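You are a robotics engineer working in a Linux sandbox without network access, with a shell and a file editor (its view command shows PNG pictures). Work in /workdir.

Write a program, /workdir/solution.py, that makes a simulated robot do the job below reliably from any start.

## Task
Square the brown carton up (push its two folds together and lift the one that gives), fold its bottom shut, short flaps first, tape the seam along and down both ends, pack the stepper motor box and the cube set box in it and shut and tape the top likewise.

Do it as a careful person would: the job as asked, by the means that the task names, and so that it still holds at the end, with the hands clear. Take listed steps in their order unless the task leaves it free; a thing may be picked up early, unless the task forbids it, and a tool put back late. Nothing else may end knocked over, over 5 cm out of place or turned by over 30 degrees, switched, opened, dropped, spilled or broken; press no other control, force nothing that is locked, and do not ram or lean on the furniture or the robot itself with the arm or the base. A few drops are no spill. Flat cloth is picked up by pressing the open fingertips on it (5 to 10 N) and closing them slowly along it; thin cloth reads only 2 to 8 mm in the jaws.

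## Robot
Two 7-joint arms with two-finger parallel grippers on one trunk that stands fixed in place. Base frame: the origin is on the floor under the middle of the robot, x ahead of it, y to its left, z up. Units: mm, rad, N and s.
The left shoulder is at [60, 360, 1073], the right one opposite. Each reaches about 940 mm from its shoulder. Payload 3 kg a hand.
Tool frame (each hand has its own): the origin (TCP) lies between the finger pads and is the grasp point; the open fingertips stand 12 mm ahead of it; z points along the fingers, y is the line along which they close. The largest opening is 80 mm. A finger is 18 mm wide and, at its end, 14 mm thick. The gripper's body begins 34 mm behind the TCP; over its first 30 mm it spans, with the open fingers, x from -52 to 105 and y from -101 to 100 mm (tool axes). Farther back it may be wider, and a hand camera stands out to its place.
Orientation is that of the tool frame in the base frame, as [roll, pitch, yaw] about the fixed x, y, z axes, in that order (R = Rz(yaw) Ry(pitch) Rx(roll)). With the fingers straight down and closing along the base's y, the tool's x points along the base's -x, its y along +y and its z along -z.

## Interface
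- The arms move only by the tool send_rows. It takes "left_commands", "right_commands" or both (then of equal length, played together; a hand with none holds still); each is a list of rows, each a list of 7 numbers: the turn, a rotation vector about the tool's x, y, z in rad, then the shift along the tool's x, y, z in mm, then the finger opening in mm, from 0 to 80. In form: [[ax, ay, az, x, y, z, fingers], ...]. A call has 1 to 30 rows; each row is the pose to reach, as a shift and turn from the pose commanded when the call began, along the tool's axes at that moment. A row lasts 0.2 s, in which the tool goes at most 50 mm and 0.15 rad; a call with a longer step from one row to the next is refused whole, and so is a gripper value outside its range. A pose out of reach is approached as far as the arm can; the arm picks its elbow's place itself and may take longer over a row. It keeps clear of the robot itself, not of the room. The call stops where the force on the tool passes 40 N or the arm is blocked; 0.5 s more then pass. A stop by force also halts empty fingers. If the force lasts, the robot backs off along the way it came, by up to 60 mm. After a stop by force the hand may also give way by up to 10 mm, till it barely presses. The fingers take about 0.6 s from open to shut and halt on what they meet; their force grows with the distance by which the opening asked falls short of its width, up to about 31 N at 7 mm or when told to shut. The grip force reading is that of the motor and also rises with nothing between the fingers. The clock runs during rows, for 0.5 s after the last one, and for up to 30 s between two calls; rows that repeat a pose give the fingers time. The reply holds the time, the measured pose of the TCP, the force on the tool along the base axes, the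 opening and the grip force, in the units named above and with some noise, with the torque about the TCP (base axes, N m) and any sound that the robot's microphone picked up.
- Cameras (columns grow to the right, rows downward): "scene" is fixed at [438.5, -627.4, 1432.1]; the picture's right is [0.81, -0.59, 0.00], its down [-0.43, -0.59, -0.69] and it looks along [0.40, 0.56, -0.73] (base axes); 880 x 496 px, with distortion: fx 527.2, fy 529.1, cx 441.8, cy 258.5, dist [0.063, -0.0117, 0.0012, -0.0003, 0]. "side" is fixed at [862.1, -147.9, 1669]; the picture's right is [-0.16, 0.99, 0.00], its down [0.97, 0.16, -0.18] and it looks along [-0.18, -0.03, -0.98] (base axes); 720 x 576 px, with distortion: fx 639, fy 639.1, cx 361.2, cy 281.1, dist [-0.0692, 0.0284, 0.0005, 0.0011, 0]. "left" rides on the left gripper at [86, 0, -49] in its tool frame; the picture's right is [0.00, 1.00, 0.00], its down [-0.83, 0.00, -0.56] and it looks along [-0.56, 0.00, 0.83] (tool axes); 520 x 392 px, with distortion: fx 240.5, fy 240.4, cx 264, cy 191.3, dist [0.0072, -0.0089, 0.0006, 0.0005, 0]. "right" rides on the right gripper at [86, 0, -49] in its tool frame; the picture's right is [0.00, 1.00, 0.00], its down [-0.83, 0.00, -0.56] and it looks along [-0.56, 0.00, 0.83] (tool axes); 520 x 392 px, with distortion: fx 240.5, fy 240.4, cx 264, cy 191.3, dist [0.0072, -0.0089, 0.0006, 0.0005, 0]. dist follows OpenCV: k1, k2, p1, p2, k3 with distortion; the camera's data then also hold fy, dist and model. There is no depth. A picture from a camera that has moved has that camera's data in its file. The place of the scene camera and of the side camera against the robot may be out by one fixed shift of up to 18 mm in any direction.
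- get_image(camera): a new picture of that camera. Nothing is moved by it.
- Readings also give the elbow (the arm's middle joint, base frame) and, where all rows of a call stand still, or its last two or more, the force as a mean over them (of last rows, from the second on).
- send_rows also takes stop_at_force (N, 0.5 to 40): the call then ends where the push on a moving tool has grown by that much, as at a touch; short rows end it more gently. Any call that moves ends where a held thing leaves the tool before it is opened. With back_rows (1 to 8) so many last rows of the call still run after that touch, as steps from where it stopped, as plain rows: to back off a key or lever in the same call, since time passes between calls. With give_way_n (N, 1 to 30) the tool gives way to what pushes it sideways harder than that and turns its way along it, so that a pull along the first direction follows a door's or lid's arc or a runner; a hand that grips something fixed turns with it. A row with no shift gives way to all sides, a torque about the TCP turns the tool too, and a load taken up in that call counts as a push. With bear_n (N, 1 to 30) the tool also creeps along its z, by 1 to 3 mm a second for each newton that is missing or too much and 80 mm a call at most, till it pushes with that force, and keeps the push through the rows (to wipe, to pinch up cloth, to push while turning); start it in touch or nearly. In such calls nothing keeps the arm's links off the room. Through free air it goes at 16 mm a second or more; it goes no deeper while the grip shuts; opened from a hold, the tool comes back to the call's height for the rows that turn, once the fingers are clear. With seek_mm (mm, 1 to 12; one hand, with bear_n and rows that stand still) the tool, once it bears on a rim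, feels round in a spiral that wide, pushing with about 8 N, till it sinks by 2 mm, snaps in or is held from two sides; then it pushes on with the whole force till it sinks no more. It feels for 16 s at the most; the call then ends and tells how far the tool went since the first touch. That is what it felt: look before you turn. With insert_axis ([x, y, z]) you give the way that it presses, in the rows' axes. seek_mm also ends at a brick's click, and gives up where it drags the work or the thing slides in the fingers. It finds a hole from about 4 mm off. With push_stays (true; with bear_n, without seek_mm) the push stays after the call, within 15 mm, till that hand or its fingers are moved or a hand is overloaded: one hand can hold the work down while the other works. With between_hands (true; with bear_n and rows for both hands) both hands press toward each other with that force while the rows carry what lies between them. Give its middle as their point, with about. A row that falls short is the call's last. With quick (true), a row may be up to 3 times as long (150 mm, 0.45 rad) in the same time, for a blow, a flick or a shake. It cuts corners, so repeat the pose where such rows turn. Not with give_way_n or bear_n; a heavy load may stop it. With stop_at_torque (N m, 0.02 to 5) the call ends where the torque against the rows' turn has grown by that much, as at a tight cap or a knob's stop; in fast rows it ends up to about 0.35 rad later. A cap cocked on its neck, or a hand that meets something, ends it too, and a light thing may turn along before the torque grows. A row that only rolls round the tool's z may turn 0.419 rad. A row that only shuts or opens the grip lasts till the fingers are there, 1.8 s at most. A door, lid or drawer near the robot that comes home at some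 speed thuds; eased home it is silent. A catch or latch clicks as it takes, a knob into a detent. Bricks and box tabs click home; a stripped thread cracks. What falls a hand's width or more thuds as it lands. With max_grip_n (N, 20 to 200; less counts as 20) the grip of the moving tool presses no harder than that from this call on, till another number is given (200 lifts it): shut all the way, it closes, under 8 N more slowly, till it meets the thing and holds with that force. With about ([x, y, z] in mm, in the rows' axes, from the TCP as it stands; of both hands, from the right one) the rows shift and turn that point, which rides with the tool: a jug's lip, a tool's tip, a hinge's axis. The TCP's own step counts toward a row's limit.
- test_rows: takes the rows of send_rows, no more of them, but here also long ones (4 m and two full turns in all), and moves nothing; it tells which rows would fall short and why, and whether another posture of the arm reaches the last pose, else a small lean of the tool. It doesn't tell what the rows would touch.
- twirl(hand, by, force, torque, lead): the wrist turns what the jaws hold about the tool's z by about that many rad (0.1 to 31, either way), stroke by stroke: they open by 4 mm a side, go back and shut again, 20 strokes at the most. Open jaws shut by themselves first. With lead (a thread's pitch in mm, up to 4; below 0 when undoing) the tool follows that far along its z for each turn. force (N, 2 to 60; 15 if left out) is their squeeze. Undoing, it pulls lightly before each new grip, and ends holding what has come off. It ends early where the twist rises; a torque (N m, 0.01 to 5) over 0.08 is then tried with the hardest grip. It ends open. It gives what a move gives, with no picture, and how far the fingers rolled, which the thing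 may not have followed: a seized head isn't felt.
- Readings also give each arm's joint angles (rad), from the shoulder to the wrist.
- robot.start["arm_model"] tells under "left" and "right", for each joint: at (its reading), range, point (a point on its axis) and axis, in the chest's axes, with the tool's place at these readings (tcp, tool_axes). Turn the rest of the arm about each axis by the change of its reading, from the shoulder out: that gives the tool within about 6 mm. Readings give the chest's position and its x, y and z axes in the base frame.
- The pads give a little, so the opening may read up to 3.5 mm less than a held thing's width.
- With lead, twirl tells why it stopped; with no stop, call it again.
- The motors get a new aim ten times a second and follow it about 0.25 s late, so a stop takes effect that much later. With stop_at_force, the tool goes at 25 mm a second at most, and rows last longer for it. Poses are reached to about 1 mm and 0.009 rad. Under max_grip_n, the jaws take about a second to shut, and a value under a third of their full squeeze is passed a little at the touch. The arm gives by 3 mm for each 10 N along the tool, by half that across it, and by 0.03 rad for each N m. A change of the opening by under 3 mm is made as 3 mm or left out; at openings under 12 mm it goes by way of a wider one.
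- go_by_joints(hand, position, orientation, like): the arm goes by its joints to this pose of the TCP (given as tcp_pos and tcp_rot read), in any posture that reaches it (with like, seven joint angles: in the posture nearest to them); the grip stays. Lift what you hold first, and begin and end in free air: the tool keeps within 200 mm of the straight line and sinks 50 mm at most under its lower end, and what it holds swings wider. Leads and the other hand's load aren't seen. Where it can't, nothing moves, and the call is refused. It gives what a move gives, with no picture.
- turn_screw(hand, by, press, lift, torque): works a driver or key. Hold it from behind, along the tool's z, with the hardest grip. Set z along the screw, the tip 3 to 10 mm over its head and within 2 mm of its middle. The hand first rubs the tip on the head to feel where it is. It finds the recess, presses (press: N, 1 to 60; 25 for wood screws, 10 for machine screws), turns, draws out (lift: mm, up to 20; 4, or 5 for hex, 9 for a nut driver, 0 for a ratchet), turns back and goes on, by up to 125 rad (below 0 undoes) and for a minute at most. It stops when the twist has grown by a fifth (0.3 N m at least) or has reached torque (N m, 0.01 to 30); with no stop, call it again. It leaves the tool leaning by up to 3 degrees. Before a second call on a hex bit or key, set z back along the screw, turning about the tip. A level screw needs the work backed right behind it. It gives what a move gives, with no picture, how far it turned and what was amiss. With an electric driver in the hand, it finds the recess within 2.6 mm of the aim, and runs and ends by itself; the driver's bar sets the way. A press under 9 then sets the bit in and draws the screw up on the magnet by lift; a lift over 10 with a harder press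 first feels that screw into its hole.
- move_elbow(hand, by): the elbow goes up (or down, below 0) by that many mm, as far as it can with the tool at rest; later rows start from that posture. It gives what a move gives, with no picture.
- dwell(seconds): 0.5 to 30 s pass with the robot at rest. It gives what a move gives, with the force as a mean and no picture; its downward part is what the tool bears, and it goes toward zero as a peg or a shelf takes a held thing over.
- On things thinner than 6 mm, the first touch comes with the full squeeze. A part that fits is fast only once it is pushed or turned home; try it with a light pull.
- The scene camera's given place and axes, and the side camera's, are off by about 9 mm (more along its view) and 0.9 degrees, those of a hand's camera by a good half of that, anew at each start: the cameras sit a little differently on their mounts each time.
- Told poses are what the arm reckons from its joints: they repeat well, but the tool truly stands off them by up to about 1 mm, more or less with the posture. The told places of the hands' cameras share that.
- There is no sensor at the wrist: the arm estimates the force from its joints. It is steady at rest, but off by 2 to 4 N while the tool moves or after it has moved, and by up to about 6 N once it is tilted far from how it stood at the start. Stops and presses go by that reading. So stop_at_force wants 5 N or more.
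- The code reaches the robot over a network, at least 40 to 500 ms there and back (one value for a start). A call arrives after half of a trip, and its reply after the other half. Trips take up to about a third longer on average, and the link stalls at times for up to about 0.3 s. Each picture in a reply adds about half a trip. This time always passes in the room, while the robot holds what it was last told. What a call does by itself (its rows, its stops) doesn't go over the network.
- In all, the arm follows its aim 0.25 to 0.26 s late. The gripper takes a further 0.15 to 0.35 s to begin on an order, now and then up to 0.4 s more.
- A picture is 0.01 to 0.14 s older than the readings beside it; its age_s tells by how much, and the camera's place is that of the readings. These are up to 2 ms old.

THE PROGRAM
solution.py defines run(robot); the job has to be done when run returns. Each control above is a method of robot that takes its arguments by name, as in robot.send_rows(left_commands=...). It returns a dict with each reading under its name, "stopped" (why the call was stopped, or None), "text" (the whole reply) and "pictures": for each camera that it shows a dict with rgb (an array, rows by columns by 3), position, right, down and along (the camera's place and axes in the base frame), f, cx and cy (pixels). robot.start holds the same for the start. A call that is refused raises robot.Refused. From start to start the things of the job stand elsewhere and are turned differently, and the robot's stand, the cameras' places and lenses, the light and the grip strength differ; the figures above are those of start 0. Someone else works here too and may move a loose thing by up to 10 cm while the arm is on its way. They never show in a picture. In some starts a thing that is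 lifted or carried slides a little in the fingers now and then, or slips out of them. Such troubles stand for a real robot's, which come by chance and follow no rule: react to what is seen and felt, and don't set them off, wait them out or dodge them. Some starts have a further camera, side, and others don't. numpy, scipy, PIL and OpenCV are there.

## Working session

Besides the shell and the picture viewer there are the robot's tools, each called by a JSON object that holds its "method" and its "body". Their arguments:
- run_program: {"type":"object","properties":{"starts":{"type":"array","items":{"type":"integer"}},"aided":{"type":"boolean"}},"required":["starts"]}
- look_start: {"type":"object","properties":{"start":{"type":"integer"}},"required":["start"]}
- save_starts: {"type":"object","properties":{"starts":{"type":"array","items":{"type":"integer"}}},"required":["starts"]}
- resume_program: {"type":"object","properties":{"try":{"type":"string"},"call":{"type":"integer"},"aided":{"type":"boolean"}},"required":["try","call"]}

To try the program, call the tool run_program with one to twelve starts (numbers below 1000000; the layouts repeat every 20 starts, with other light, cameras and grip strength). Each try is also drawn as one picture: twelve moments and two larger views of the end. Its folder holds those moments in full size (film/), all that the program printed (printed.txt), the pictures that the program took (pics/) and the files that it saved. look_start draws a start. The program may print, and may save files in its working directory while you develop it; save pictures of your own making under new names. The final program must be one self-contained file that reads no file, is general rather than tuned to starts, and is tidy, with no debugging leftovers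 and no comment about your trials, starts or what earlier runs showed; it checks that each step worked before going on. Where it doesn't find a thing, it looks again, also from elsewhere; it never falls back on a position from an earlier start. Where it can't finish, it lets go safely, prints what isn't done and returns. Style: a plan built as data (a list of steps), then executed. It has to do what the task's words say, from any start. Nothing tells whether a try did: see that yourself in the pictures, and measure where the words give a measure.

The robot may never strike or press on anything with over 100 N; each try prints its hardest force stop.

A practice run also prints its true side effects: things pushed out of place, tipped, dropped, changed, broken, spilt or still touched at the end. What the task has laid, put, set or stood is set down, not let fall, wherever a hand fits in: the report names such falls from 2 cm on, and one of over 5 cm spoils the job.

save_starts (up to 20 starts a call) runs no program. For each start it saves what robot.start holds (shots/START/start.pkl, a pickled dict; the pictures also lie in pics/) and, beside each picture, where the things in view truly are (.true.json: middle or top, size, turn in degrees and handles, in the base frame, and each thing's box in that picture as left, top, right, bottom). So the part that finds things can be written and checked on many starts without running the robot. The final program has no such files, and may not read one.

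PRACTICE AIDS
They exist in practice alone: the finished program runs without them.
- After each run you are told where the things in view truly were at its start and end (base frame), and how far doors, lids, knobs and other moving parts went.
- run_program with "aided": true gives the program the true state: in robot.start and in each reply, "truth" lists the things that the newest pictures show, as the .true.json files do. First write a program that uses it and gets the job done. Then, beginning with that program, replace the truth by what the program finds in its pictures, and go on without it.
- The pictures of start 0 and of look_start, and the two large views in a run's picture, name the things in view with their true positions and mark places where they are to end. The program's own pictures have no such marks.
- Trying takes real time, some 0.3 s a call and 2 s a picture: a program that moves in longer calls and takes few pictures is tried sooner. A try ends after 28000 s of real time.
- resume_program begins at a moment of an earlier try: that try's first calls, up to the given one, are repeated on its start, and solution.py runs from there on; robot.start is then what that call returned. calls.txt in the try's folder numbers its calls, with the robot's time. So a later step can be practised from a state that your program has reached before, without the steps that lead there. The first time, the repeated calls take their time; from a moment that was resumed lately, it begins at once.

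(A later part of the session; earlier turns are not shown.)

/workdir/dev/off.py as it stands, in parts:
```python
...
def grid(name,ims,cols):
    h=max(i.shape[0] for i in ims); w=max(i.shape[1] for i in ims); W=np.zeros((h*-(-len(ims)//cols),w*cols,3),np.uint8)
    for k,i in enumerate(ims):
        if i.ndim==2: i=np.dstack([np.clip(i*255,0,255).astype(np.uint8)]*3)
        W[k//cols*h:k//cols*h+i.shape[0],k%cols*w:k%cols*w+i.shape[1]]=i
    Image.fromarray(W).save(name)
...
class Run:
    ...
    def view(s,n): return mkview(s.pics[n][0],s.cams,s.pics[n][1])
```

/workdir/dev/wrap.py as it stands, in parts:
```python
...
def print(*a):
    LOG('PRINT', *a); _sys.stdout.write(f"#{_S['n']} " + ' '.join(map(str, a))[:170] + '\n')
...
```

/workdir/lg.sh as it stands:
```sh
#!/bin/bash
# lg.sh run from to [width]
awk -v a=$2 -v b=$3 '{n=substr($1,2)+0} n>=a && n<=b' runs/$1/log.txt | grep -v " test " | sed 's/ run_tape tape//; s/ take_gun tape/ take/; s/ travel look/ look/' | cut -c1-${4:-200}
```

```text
truly, at the start (base frame, mm): brown carton middle [686.0, -72.0, 742.0], turned -63.0 degrees; stepper motor box middle [896.0, -38.0, 765.0], turned -93.0 degrees; brown carton inside top [650.0, -89.0, 813.0], turned -63.0 degrees; cube set box middle [822.0, 106.0, 755.0], turned 92.0 degrees; brown carton back bottom flap middle [677.0, -233.0, 751.0], turned to 0.0 degrees (shut 90.0, open 0.0); brown carton front bottom flap middle [613.0, -108.0, 742.0], turned to 0.0 degrees (shut 90.0, open 0.0); brown carton right bottom flap middle [694.0, -258.0, 744.0], turned to -0.0 degrees (shut 90.0, open 0.0); brown carton left bottom flap middle [603.0, -80.0, 748.0], turned to 0.0 degrees (shut 90.0, open 0.0); brown carton back wall middle [749.0, -196.0,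 751.0], turned to 178.0 degrees (shut 90.0, open 0.0); brown carton right wall middle [763.0, -223.0, 744.0], turned to 2.0 degrees (shut 90.0, open 0.0); brown carton left wall middle [672.0, -45.0, 748.0], turned to 2.0 degrees (shut 90.0, open 0.0); brown carton back top flap middle [822.0, -159.0, 751.0], turned to 0.0 degrees (shut 90.0, open 0.0); brown carton left top flap middle [741.0, -10.0, 748.0], turned to 0.0 degrees (shut 90.0, open 0.0); brown carton front top flap middle [758.0, -35.0, 742.0], turned to 0.0 degrees (shut 90.0, open 0.0)
truly, at the end (base frame, mm): brown carton middle [686.0, -72.0, 742.0], turned -63.0 degrees; stepper motor box middle [928.0, 8.0, 765.0], turned -94.0 degrees; brown carton inside top [650.0, -89.0, 813.0], turned -63.0 degrees; cube set box middle [597.0, 302.0, 755.0], turned 0.0 degrees; brown carton back bottom flap middle [677.0, -233.0, 751.0], turned to 0.0 degrees (shut 90.0, open 0.0); brown carton right bottom flap middle [694.0, -258.0, 744.0], turned to -0.0 degrees (shut 90.0, open 0.0); brown carton front bottom flap middle [613.0, -108.0, 742.0], turned to 0.0 degrees (shut 90.0, open 0.0); brown carton back wall middle [749.0, -196.0, 751.0], turned to 178.0 degrees (shut 90.0, open 0.0); brown carton left bottom flap middle [603.0, -80.0, 748.0], turned to 0.0 degrees (shut 90.0, open 0.0); brown carton right wall middle [763.0, -223.0, 744.0], turned to 2.0 degrees (shut 90.0, open 0.0)
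truly, parts that move: brown carton back bottom flap turns from 90 (shut) to 0 (open) degrees: 0 at the start, 0 to 0 on the way, 0 at the end; brown carton front bottom flap turns from 90 (shut) to 0 (open) degrees: 0 at the start, 0 to 0 on the way, 0 at the end; brown carton right bottom flap turns from 90 (shut) to 0 (open) degrees: -0 at the start, -0 to -0 on the way, -0 at the end; brown carton left bottom flap turns from 90 (shut) to 0 (open) degrees: 0 at the start, 0 to 0 on the way, 0 at the end; brown carton back wall turns from 90 (shut) to 0 (open) degrees: 178 at the start, 178 to 178 on the way, 178 at the end; brown carton right wall turns from 90 (shut) to 0 (open) degrees: 2 at the start, 2 to 2 on the way, 2 at the end; brown carton left wall turns from 90 (shut) to 0 (open) degrees: 2 at the start, 2 to 2 on the way, 2 at the end; brown carton back top flap turns from 90 (shut) to 0 (open) degrees: 0 at the start, 0 to 0 on the way, 0 at the end
#42 Trouble (move the boxes out of the way): the fingers met something over the stepper motor box.
#97 Trouble (move the boxes out of the way): no hand can take the stepper motor box.
#124 Trouble (move the boxes out of the way): no hand can take the stepper motor box.
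#151 Trouble (move the boxes out of the way): no hand can take the stepper motor box.
#178 Trouble (move the boxes out of the way): no hand can take the stepper motor box.
#205 Trouble (move the boxes out of the way): no hand can take the stepper motor box.
#208 Not done: move the boxes out of the way; slide the flat carton into reach; square the carton; stand it bottom up; spread the long bottom flaps; fold the short bottom flap

start 1: the program ran to its end; ended at 1168 s after 465 calls; force stops 0; side effects: none; picture: runs/044_start1/film.png
truly, at the start (base frame, mm): brown carton middle [758.0, -189.0, 742.0], turned -104.0 degrees; stepper motor box middle [805.0, -9.0, 765.0], turned 178.0 degrees; brown carton inside top [719.0, -180.0, 813.0], turned -104.0 degrees; cube set box middle [835.0, 150.0, 755.0], turned 9.0 degrees; brown carton back bottom flap middle [646.0, -306.0, 751.0], turned to 0.0 degrees (shut 90.0, open 0.0); brown carton right bottom flap middle [643.0, -336.0, 744.0], turned to -0.0 degrees (shut 90.0, open 0.0); brown carton front bottom flap middle [679.0, -170.0, 742.0], turned to 0.0 degrees (shut 90.0, open 0.0); brown carton left bottom flap middle [690.0, -141.0, 748.0], turned to 0.0 degrees (shut 90.0, open 0.0); brown carton back wall middle [725.0, -325.0, 751.0], turned to 178.0 degrees (shut 90.0, open 0.0); brown carton right wall middle [718.0, -354.0, 744.0], turned to 2.0 degrees (shut 90.0, open 0.0); brown carton left wall middle [765.0, -160.0, 748.0], turned to 2.0 degrees (shut 90.0, open 0.0); brown carton back top flap middle [804.0, -344.0, 751.0], turned to 0.0 degrees (shut 90.0, open 0.0); brown carton right top flap middle [793.0, -372.0, 744.0], turned to -0.0 degrees (shut 90.0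, open 0.0)
truly, at the end (base frame, mm): brown carton middle [700.0, 10.0, 787.0], turned -14.0 degrees; stepper motor box middle [644.0, -55.0, 772.0], turned -14.0 degrees; brown carton inside top [683.0, -60.0, 748.0], turned -14.0 degrees; cube set box middle [722.0, -74.0, 762.0], turned -14.0 degrees; brown carton back top flap middle [675.0, -95.0, 833.0], turned to 90.1 degrees (shut 90.0, open 0.0); brown carton back wall middle [667.0, -130.0, 787.0], turned to 90.3 degrees (shut 90.0, open 0.0); brown carton left top flap middle [619.0, -44.0, 829.0], turned to 90.0 degrees (shut 90.0, open 0.0); brown carton left wall middle [585.0, -36.0, 787.0], turned to 89.7 degrees (shut 90.0, open 0.0)
truly, parts that move: brown carton back bottom flap turns from 90 (shut) to 0 (open) degrees: 0 at the start, -53 to 90.7 on the way, 90 at the end; brown carton right bottom flap turns from 90 (shut) to 0 (open) degrees: -0 at the start, -0 to 157.7 on the way, 89.7 at the end; brown carton front bottom flap turns from 90 (shut) to 0 (open) degrees: 0 at the start, -52.4 to 90.7 on the way, 90 at the end; brown carton left bottom flap turns from 90 (shut) to 0 (open) degrees: 0 at the start, 0 to 155.3 on the way, 89.7 at the end; brown carton back wall turns from 90 (shut) to 0 (open) degrees: 178 at the start, 45 to 178 on the way, 90.3 at the end; brown carton right wall turns from 90 (shut) to 0 (open) degrees: 2 at the start, 2 to 135 on the way, 89.7 at the end; brown carton left wall turns from 90 (shut) to 0 (open) degrees: 2 at the start, 2 to 135 on the way, 89.7 at the end; brown carton back top flap turns from 90 (shut) to 0 (open) degrees: 0 at the start, -69.3 to 92.2 on the way, 90.1 at the end
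#465 The carton is packed, shut and taped.
```

```bash
cd /workdir
cp -r fin fin_v3; ./lg.sh 044_start14 474 486 200 | sed 's/l\[[^r]*r\[/r[/; s/C\[[^G]*G\[/G[/'; ./lg.sh 044_start14 196 208 200 | sed 's/l\[[^r]*r\[/r[/; s/C\[[^G]*G\[/G[/'; python - <<'E'
exec(open('dev/off.py').read())
R=Run('044_start14')
ns=[n for n in R.pics if n>478][:7]; print(ns)
print([x for x in R.pics[ns[3]][2] if 'gun' in x['name']])
grid('tmp/m.png',[R.view(n).rgb for n in ns[1:7]],3)
E
```

```text
#474 1024s  tape l[611,-45,850] e[0.3,-0.9,5.1] F[-1,1,10] o44.9 T[0.04,-0.29,-0.12] 
#475 1028s  travel grip_gun take r[781,-677,880] e[0.2,-0.3,0.2] F[0,-2,-2] o59.8 
#476 pic right grip_gun take  G[827,-662,769] y-4.0
#476 = refit_gun (T[827.8,-662.8,769.6] y-3.5 z0.0 0.88) 0.0s
#477 1030s  grip_gun take r[781,-677,814] e[0,-0.2,-0.3] F[0,-0,-2] o59.8 
#478 1032s  grip_gun take r[781,-677,770] e[-0.1,-0.2,0.1] F[0,-1,-0] o59.8 T[0.14,-0.17,0.13] 
#479 1035s  jaws grip_gun take r[781,-677,770] e[0.5,-0.3,0.5] F[0,-1,-2] o22.1 
#480 pic right take  inhand[-44.8,16.9,9] G[828,-663,769] y-3.0
#480 = held_handle T[0,0,0.1] y0.0 z-10.4 0.0s
#481 1042s  take r[683,-367,964] e[0.3,0,1] F[1,0,-6] o21.8 
#482 1044s  take r[687,-314,973] e[-3.5,-50.7,7.2] F[2,-1,-1] o0.0 T[-0.02,-0.28,-0.01] STOP stopped in row 5 (right hand): the held thin
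#482 PRINT Trouble (tape the top): stopped in row 5 (right hand): the held thing left the tool.
#483 1046s  jaws let_go withdraw withdraw r[686,-314,973] e[-0.3,-0,0] F[1,-2,-1] o20.1 T[0.01,-0.32,-0.02] 
#484 1048s  travel rest let_go withdraw withdraw r[687,-314,972] e[0,-0.2,-0.3] F[0,0,-4] o20.1 T[0.16,-0.43,-0.21] 
#485 1053s  travel rest let_go withdraw withdraw r[500,-360,1081] e[0.2,0.4,0.7] F[-0,-1,0] o79.9 
#486 1054s go_b ease withdraw withdraw r[500,-360,1081] e[0.3,0.1,0.6] F[-0,-2,-0] o79.9 
#196 417s  tape l[624,-55,919] e[0.3,-0.6,5] F[-3,3,10] o44.5 
#197 421s  travel grip_gun take r[777,-674,880] e[-0.1,0,0.3] F[0,-1,-1] o59.8 
#198 pic right grip_gun take  G[824,-659,769] y-4.0
#198 = refit_gun (T[824.4,-660.1,769.6] y-4.1 z0.0 0.89) 0.0s
#199 423s  grip_gun take r[777,-674,815] e[0.1,0,0.6] F[-0,-2,-2] o59.8 
#200 425s  grip_gun take r[778,-674,770] e[0.3,0,0.1] F[0,-1,0] o59.8 
#201 428s  jaws grip_gun take r[777,-674,770] e[-0.3,-0.1,0.5] F[0,-1,-0] o22.1 
#202 pic right take  inhand[-45,17,9.1] G[824,-660,769] y-4.0
#202 = held_handle T[0,0,0.2] y0.0 z-10.6 0.0s
#203 435s  take r[693,-376,962] e[0,-2.3,-0.9] F[1,0,-2] o0.0 T[-0.04,-0.35,-0.17] STOP stopped in row 30 (right hand): the held thing left the tool; the commanded pose is now the measured one
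#203 PRINT Trouble (tape the bottom): stopped in row 30 (right hand): the held thing left the tool.
#204 438s  jaws let_go withdraw withdraw r[693,-376,962] e[-0.1,0.1,0.1] F[0,0,-2] o20.1 T[-0.03,-0.38,-0.17] 
#205 439s  travel rest let_go withdraw withdraw r[693,-376,1008] e[0.1,-0.2,-0.5] F[2,-1,-3] o20.1 T[0.2,-0.24,0] 
#206 444s  travel rest let_go withdraw withdraw r[500,-360,1080] e[-0.5,0.4,0.2] F[0,-1,1] o79.9 
#207 445s go_b ease withdraw withdraw r[500,-360,1080] e[-0.2,0.2,0.1] F[1,-1,-0] o79.9 
#208 446s go_b ease withdraw withdraw r[500,-360,1080] e[0,-0.1,0.1] F[-1,-1,-0] o79.9 
#208 STEP 8 ready the gun for the bottom
[480, 490, 491, 494, 497, 500, 503]
[{'name': 'red tape gun', 'centre': [665.0, -250.0, 804.0], 'size': [307.0, 125.0, 58.0], 'yaw': -90.0, 'tilt': 31, 'foot_top_z': [700.0, 908.0], 'handles': [[649.0, -166.0, 845.0]]}]
```

View /workdir/tmp/m.png

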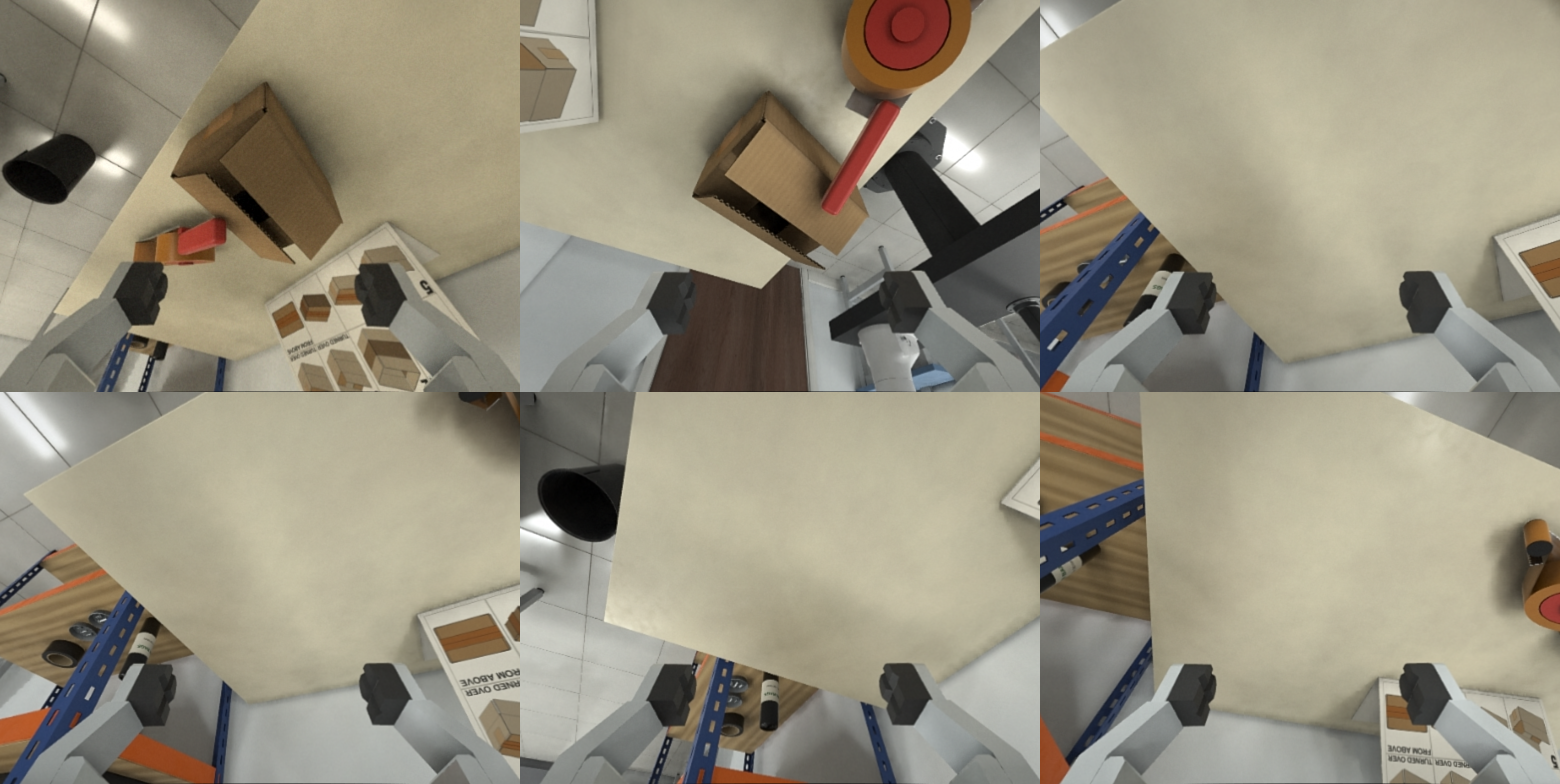

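```bash
cd /workdir && wc -l fin/* && ls runs | tail -15
```

```text
   95 fin/a_head.py
  131 fin/b_models.py
  384 fin/c_vision.py
  115 fin/d_arms.py
  149 fin/e_job.py
  185 fin/f_boxes.py
  170 fin/g_carton.py
   99 fin/h_flaps.py
  113 fin/i_gun.py
  149 fin/j_tape.py
   76 fin/k_plan.py
 1666 total
041_start4
042_start4
043_start5
044_start1
044_start10
044_start12
044_start13
044_start14
044_start15
044_start16
044_start17
044_start18
044_start19
044_start3
044_start9
```

```bash
cd /workdir && cat fin/a_head.py fin/b_models.py
```

```text
"""Square a flat carton, shut and tape its bottom, pack two boxes in it, shut and tape its top.

Things are found with the two hand cameras, by fitting their shapes to coloured outlines.
The job is the list PLAN at the end of the file. Lengths are in mm, angles in degrees.
"""
import itertools
from collections import Counter
from dataclasses import dataclass, replace

import cv2
import numpy as np
from scipy.optimize import least_squares
from scipy.spatial.transform import Rotation


class Trouble(Exception):
    """A step did not go as meant; it may be tried again."""


def attempt(name, act, *args):
    """Tell whether this went well, and print what went wrong if not."""
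    try:
        act(*args)
    except Trouble as trouble:
        print(f'Trouble ({name}): {trouble}.')
        return False
    return True


# ---------------------------------------------------------------- geometry

X, Y, Z = np.eye(3)


def unit(v):
    return np.asarray(v, float) / np.linalg.norm(v)


def sin_cos(angle):
    return np.sin(np.radians(angle)), np.cos(np.radians(angle))


def wrap(angle, period=360):
    return (angle + period / 2) % period - period / 2


def heading(yaw):
    s, c = sin_cos(yaw)
    return np.array([c, s, 0.0])


def yaw_of(v):
    return np.degrees(np.arctan2(v[1], v[0]))


def turn(axis, angle):
    return Rotation.from_rotvec(unit(axis) * np.radians(angle)).as_matrix()


def pose(position, rotation=np.eye(3)):
    T = np.eye(4)
    T[:3, :3], T[:3, 3] = rotation, position
    return T


def moved(T, by):
    return pose(T[:3, 3] + by, T[:3, :3])


def carry(T, points):
    return np.asarray(points) @ T[:3, :3].T + T[:3, 3]


def facing(z, x):
    """Axes with this z, and with their x as near to the given one as may be."""
    z = unit(z)
    y = unit(np.cross(z, x))
    return np.column_stack([np.cross(y, z), y, z])


def leaning(side, lean=0):
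    """Fingers down with the camera on this side, and the wrist leant over to it."""
    s, c = sin_cos(lean)
    return facing(-Z * c - unit(side) * s, unit(side) * c - Z * s)


def fingertip(point, rotation, edge=0):
    """The tool pose that has the fingers' end at this point; edge 1 is their edge by the camera."""
    return pose(point - rotation @ [9 * edge, 0, 12], rotation)


def flat_distance(a, b):
    return np.hypot(a[0] - b[0], a[1] - b[1])


# ---------------------------------------------------------------- shapes: lists of convex parts

LENGTH, WIDTH, BOARD, FLAP = 200.0, 140.0, 3.2, 70.5
LONG_HINGE, SHORT_HINGE = 45.7, 41.8        # from the middle of the walls to the flaps' creases
FLAT = 2.3                                  # the angle between the walls of the flat carton
STEPPER, CUBE = 'stepper motor box', 'cube set box'
BOX_SIZE = {STEPPER: (70.0, 50.0, 50.0), CUBE: (80.0, 55.0, 30.0)}
BOX_COLOUR = {STEPPER: 'blue', CUBE: 'green'}
ROLLER = np.array([141.5, -50.5, 0.0])      # in the gun's frame, whose x runs from handle to nose
HANDLE_WIDTH, HANDLE_HALF_HEIGHT = 20.5, 12.5
GUN_HEIGHT = 29.0                           # of that frame over the bench
CORNERS = np.array(list(itertools.product((-1.0, 1.0), repeat=3)))


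def block(xs, ys, zs):
    return np.array(list(itertools.product(xs, ys, zs)), float)


def disc(x, y, z, radius):
    return np.array([[x, y, z] + radius * heading(yaw) for yaw in range(0, 360, 15)])


def placed(T, parts):
    return [carry(T, part) for part in parts]


def lowest(parts):
    return np.vstack(parts)[:, 2].min()


def highest(parts):
    return np.vstack(parts)[:, 2].max()


@dataclass(frozen=True)
class Carton:
    """The carton at rest on the bench.

    Its frame lies at its middle, with x along the long walls and z toward the end that is worked on.
    Flaps are listed by their side (-y, +x, +y, -x); 0 is straight out and 90 is shut."""
    bench: float
    x: float
    y: float
    yaw: float
    wall: float = FLAT
    flaps: tuple = (0, 0, 0, 0)
    other_flaps: float = 0
    roll: float = 90
    pitch: float = 0

    def shape(self):
        s, c = sin_cos(self.wall)
        long, short = X * LENGTH / 2, np.array([c, s, 0]) * WIDTH / 2
        parts = []
        for i, (middle, along) in enumerate(((-short, long), (long, short), (short, -long), (-long, -short))):
            way = unit(along)
            out = np.array([way[1], -way[0], 0])
            middle, hinge = middle + out * BOARD / 2, (LONG_HINGE, SHORT_HINGE)[i % 2]
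            parts.append(middle + CORNERS @ [along, out * BOARD / 2, Z * hinge])
            for end, angle in ((Z, self.flaps[i]), (-Z, self.other_flaps)):
                s, c = sin_cos(angle)
                reach = (end * c - out * s) * FLAP / 2
                parts.append(middle + end * hinge + reach
                             + CORNERS @ [along - 3.5 * way, (out * c + end * s) * BOARD / 2, reach])
        return parts

    def axes(self):
        return Rotation.from_euler('xyz', [self.roll, self.pitch, self.yaw], degrees=True).as_matrix()

    def parts(self):
        parts = placed(pose([self.x, self.y, 0], self.axes()), self.shape())
        return [part + rise for rise in [Z * (self.bench - lowest(parts))] for part in parts]

    def frame(self):
        return pose(np.mean(self.parts()[::3], axis=(0, 1)), self.axes())

    def mouth(self):
        """The same frame, at the level of the long flaps' creases."""
        return self.frame() @ pose(Z * LONG_HINGE)


@dataclass(frozen=True)
class Box:
    """A box at rest on a level; its size is given as it stands, the longer side first."""
    level: float
    x: float
    y: float
    yaw: float
    size: tuple

    def frame(self):
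        return pose([self.x, self.y, self.level], turn(Z, self.yaw))

    def parts(self):
        return placed(self.frame(), [(CORNERS + Z) * self.size / 2])


def lying_gun(x, y, yaw, bench, upright):
    """The gun's frame as it lies on its plate, or overturned on its roll and the end of its handle."""
    return pose([x, y, bench + GUN_HEIGHT], turn(Z, yaw) @ (np.eye(3) if upright else turn(X, 180) @ turn(Y, 4)))


GUN_RED = {True: [block((-150.5, -24), (-26.5, -7), (-10.5, 15)), disc(36.2, 10, 25.3, 36.4)],     # when upright
           False: [block((-152, -47), (-28, -7.5), (-12, 10.5)), disc(36, 7, -25.7, 36.4)[2:11]]}
GUN_BODY = [block((-152, -24), (-28, -6), (-15, 16)), block((-30, 154), (-63, 65), (-29, 26))]


def finger_shape(opening):
    return [block((-9, 9), (s * opening / 2, s * (opening / 2 + thick)), zs)
            for s in (-1, 1) for thick, zs in ((14, (-8, 12)), (19, (-20, -8)), (26, (-36, -20)))]


def hand_shape(opening):
    return finger_shape(opening) + [block((-24, 24), (-101, 101), (-100, -35)),
                                    block((-52, -20), (-15, 15), (-85, -45)),
                                    block((20, 106), (-17, 17), (-85, -47))]


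def clearance(parts, others):
    """A lower bound of the gap between two sets of blocks; below 0 where they overlap."""
    least = np.inf
    for a, b in itertools.product(parts, others):
        edges = [part[[4, 2, 1]] - part[0] for part in (a, b)]
        ways = np.vstack([*edges, np.cross(edges[0][:, None], edges[1][None]).reshape(-1, 3)])
        size = np.linalg.norm(ways, axis=1)
        ways = ways[size > 1e-6] / size[size > 1e-6, None]
        p, q = a @ ways.T, b @ ways.T
        least = min(least, np.maximum(p.min(0) - q.max(0), q.min(0) - p.max(0)).max())
    return least
```

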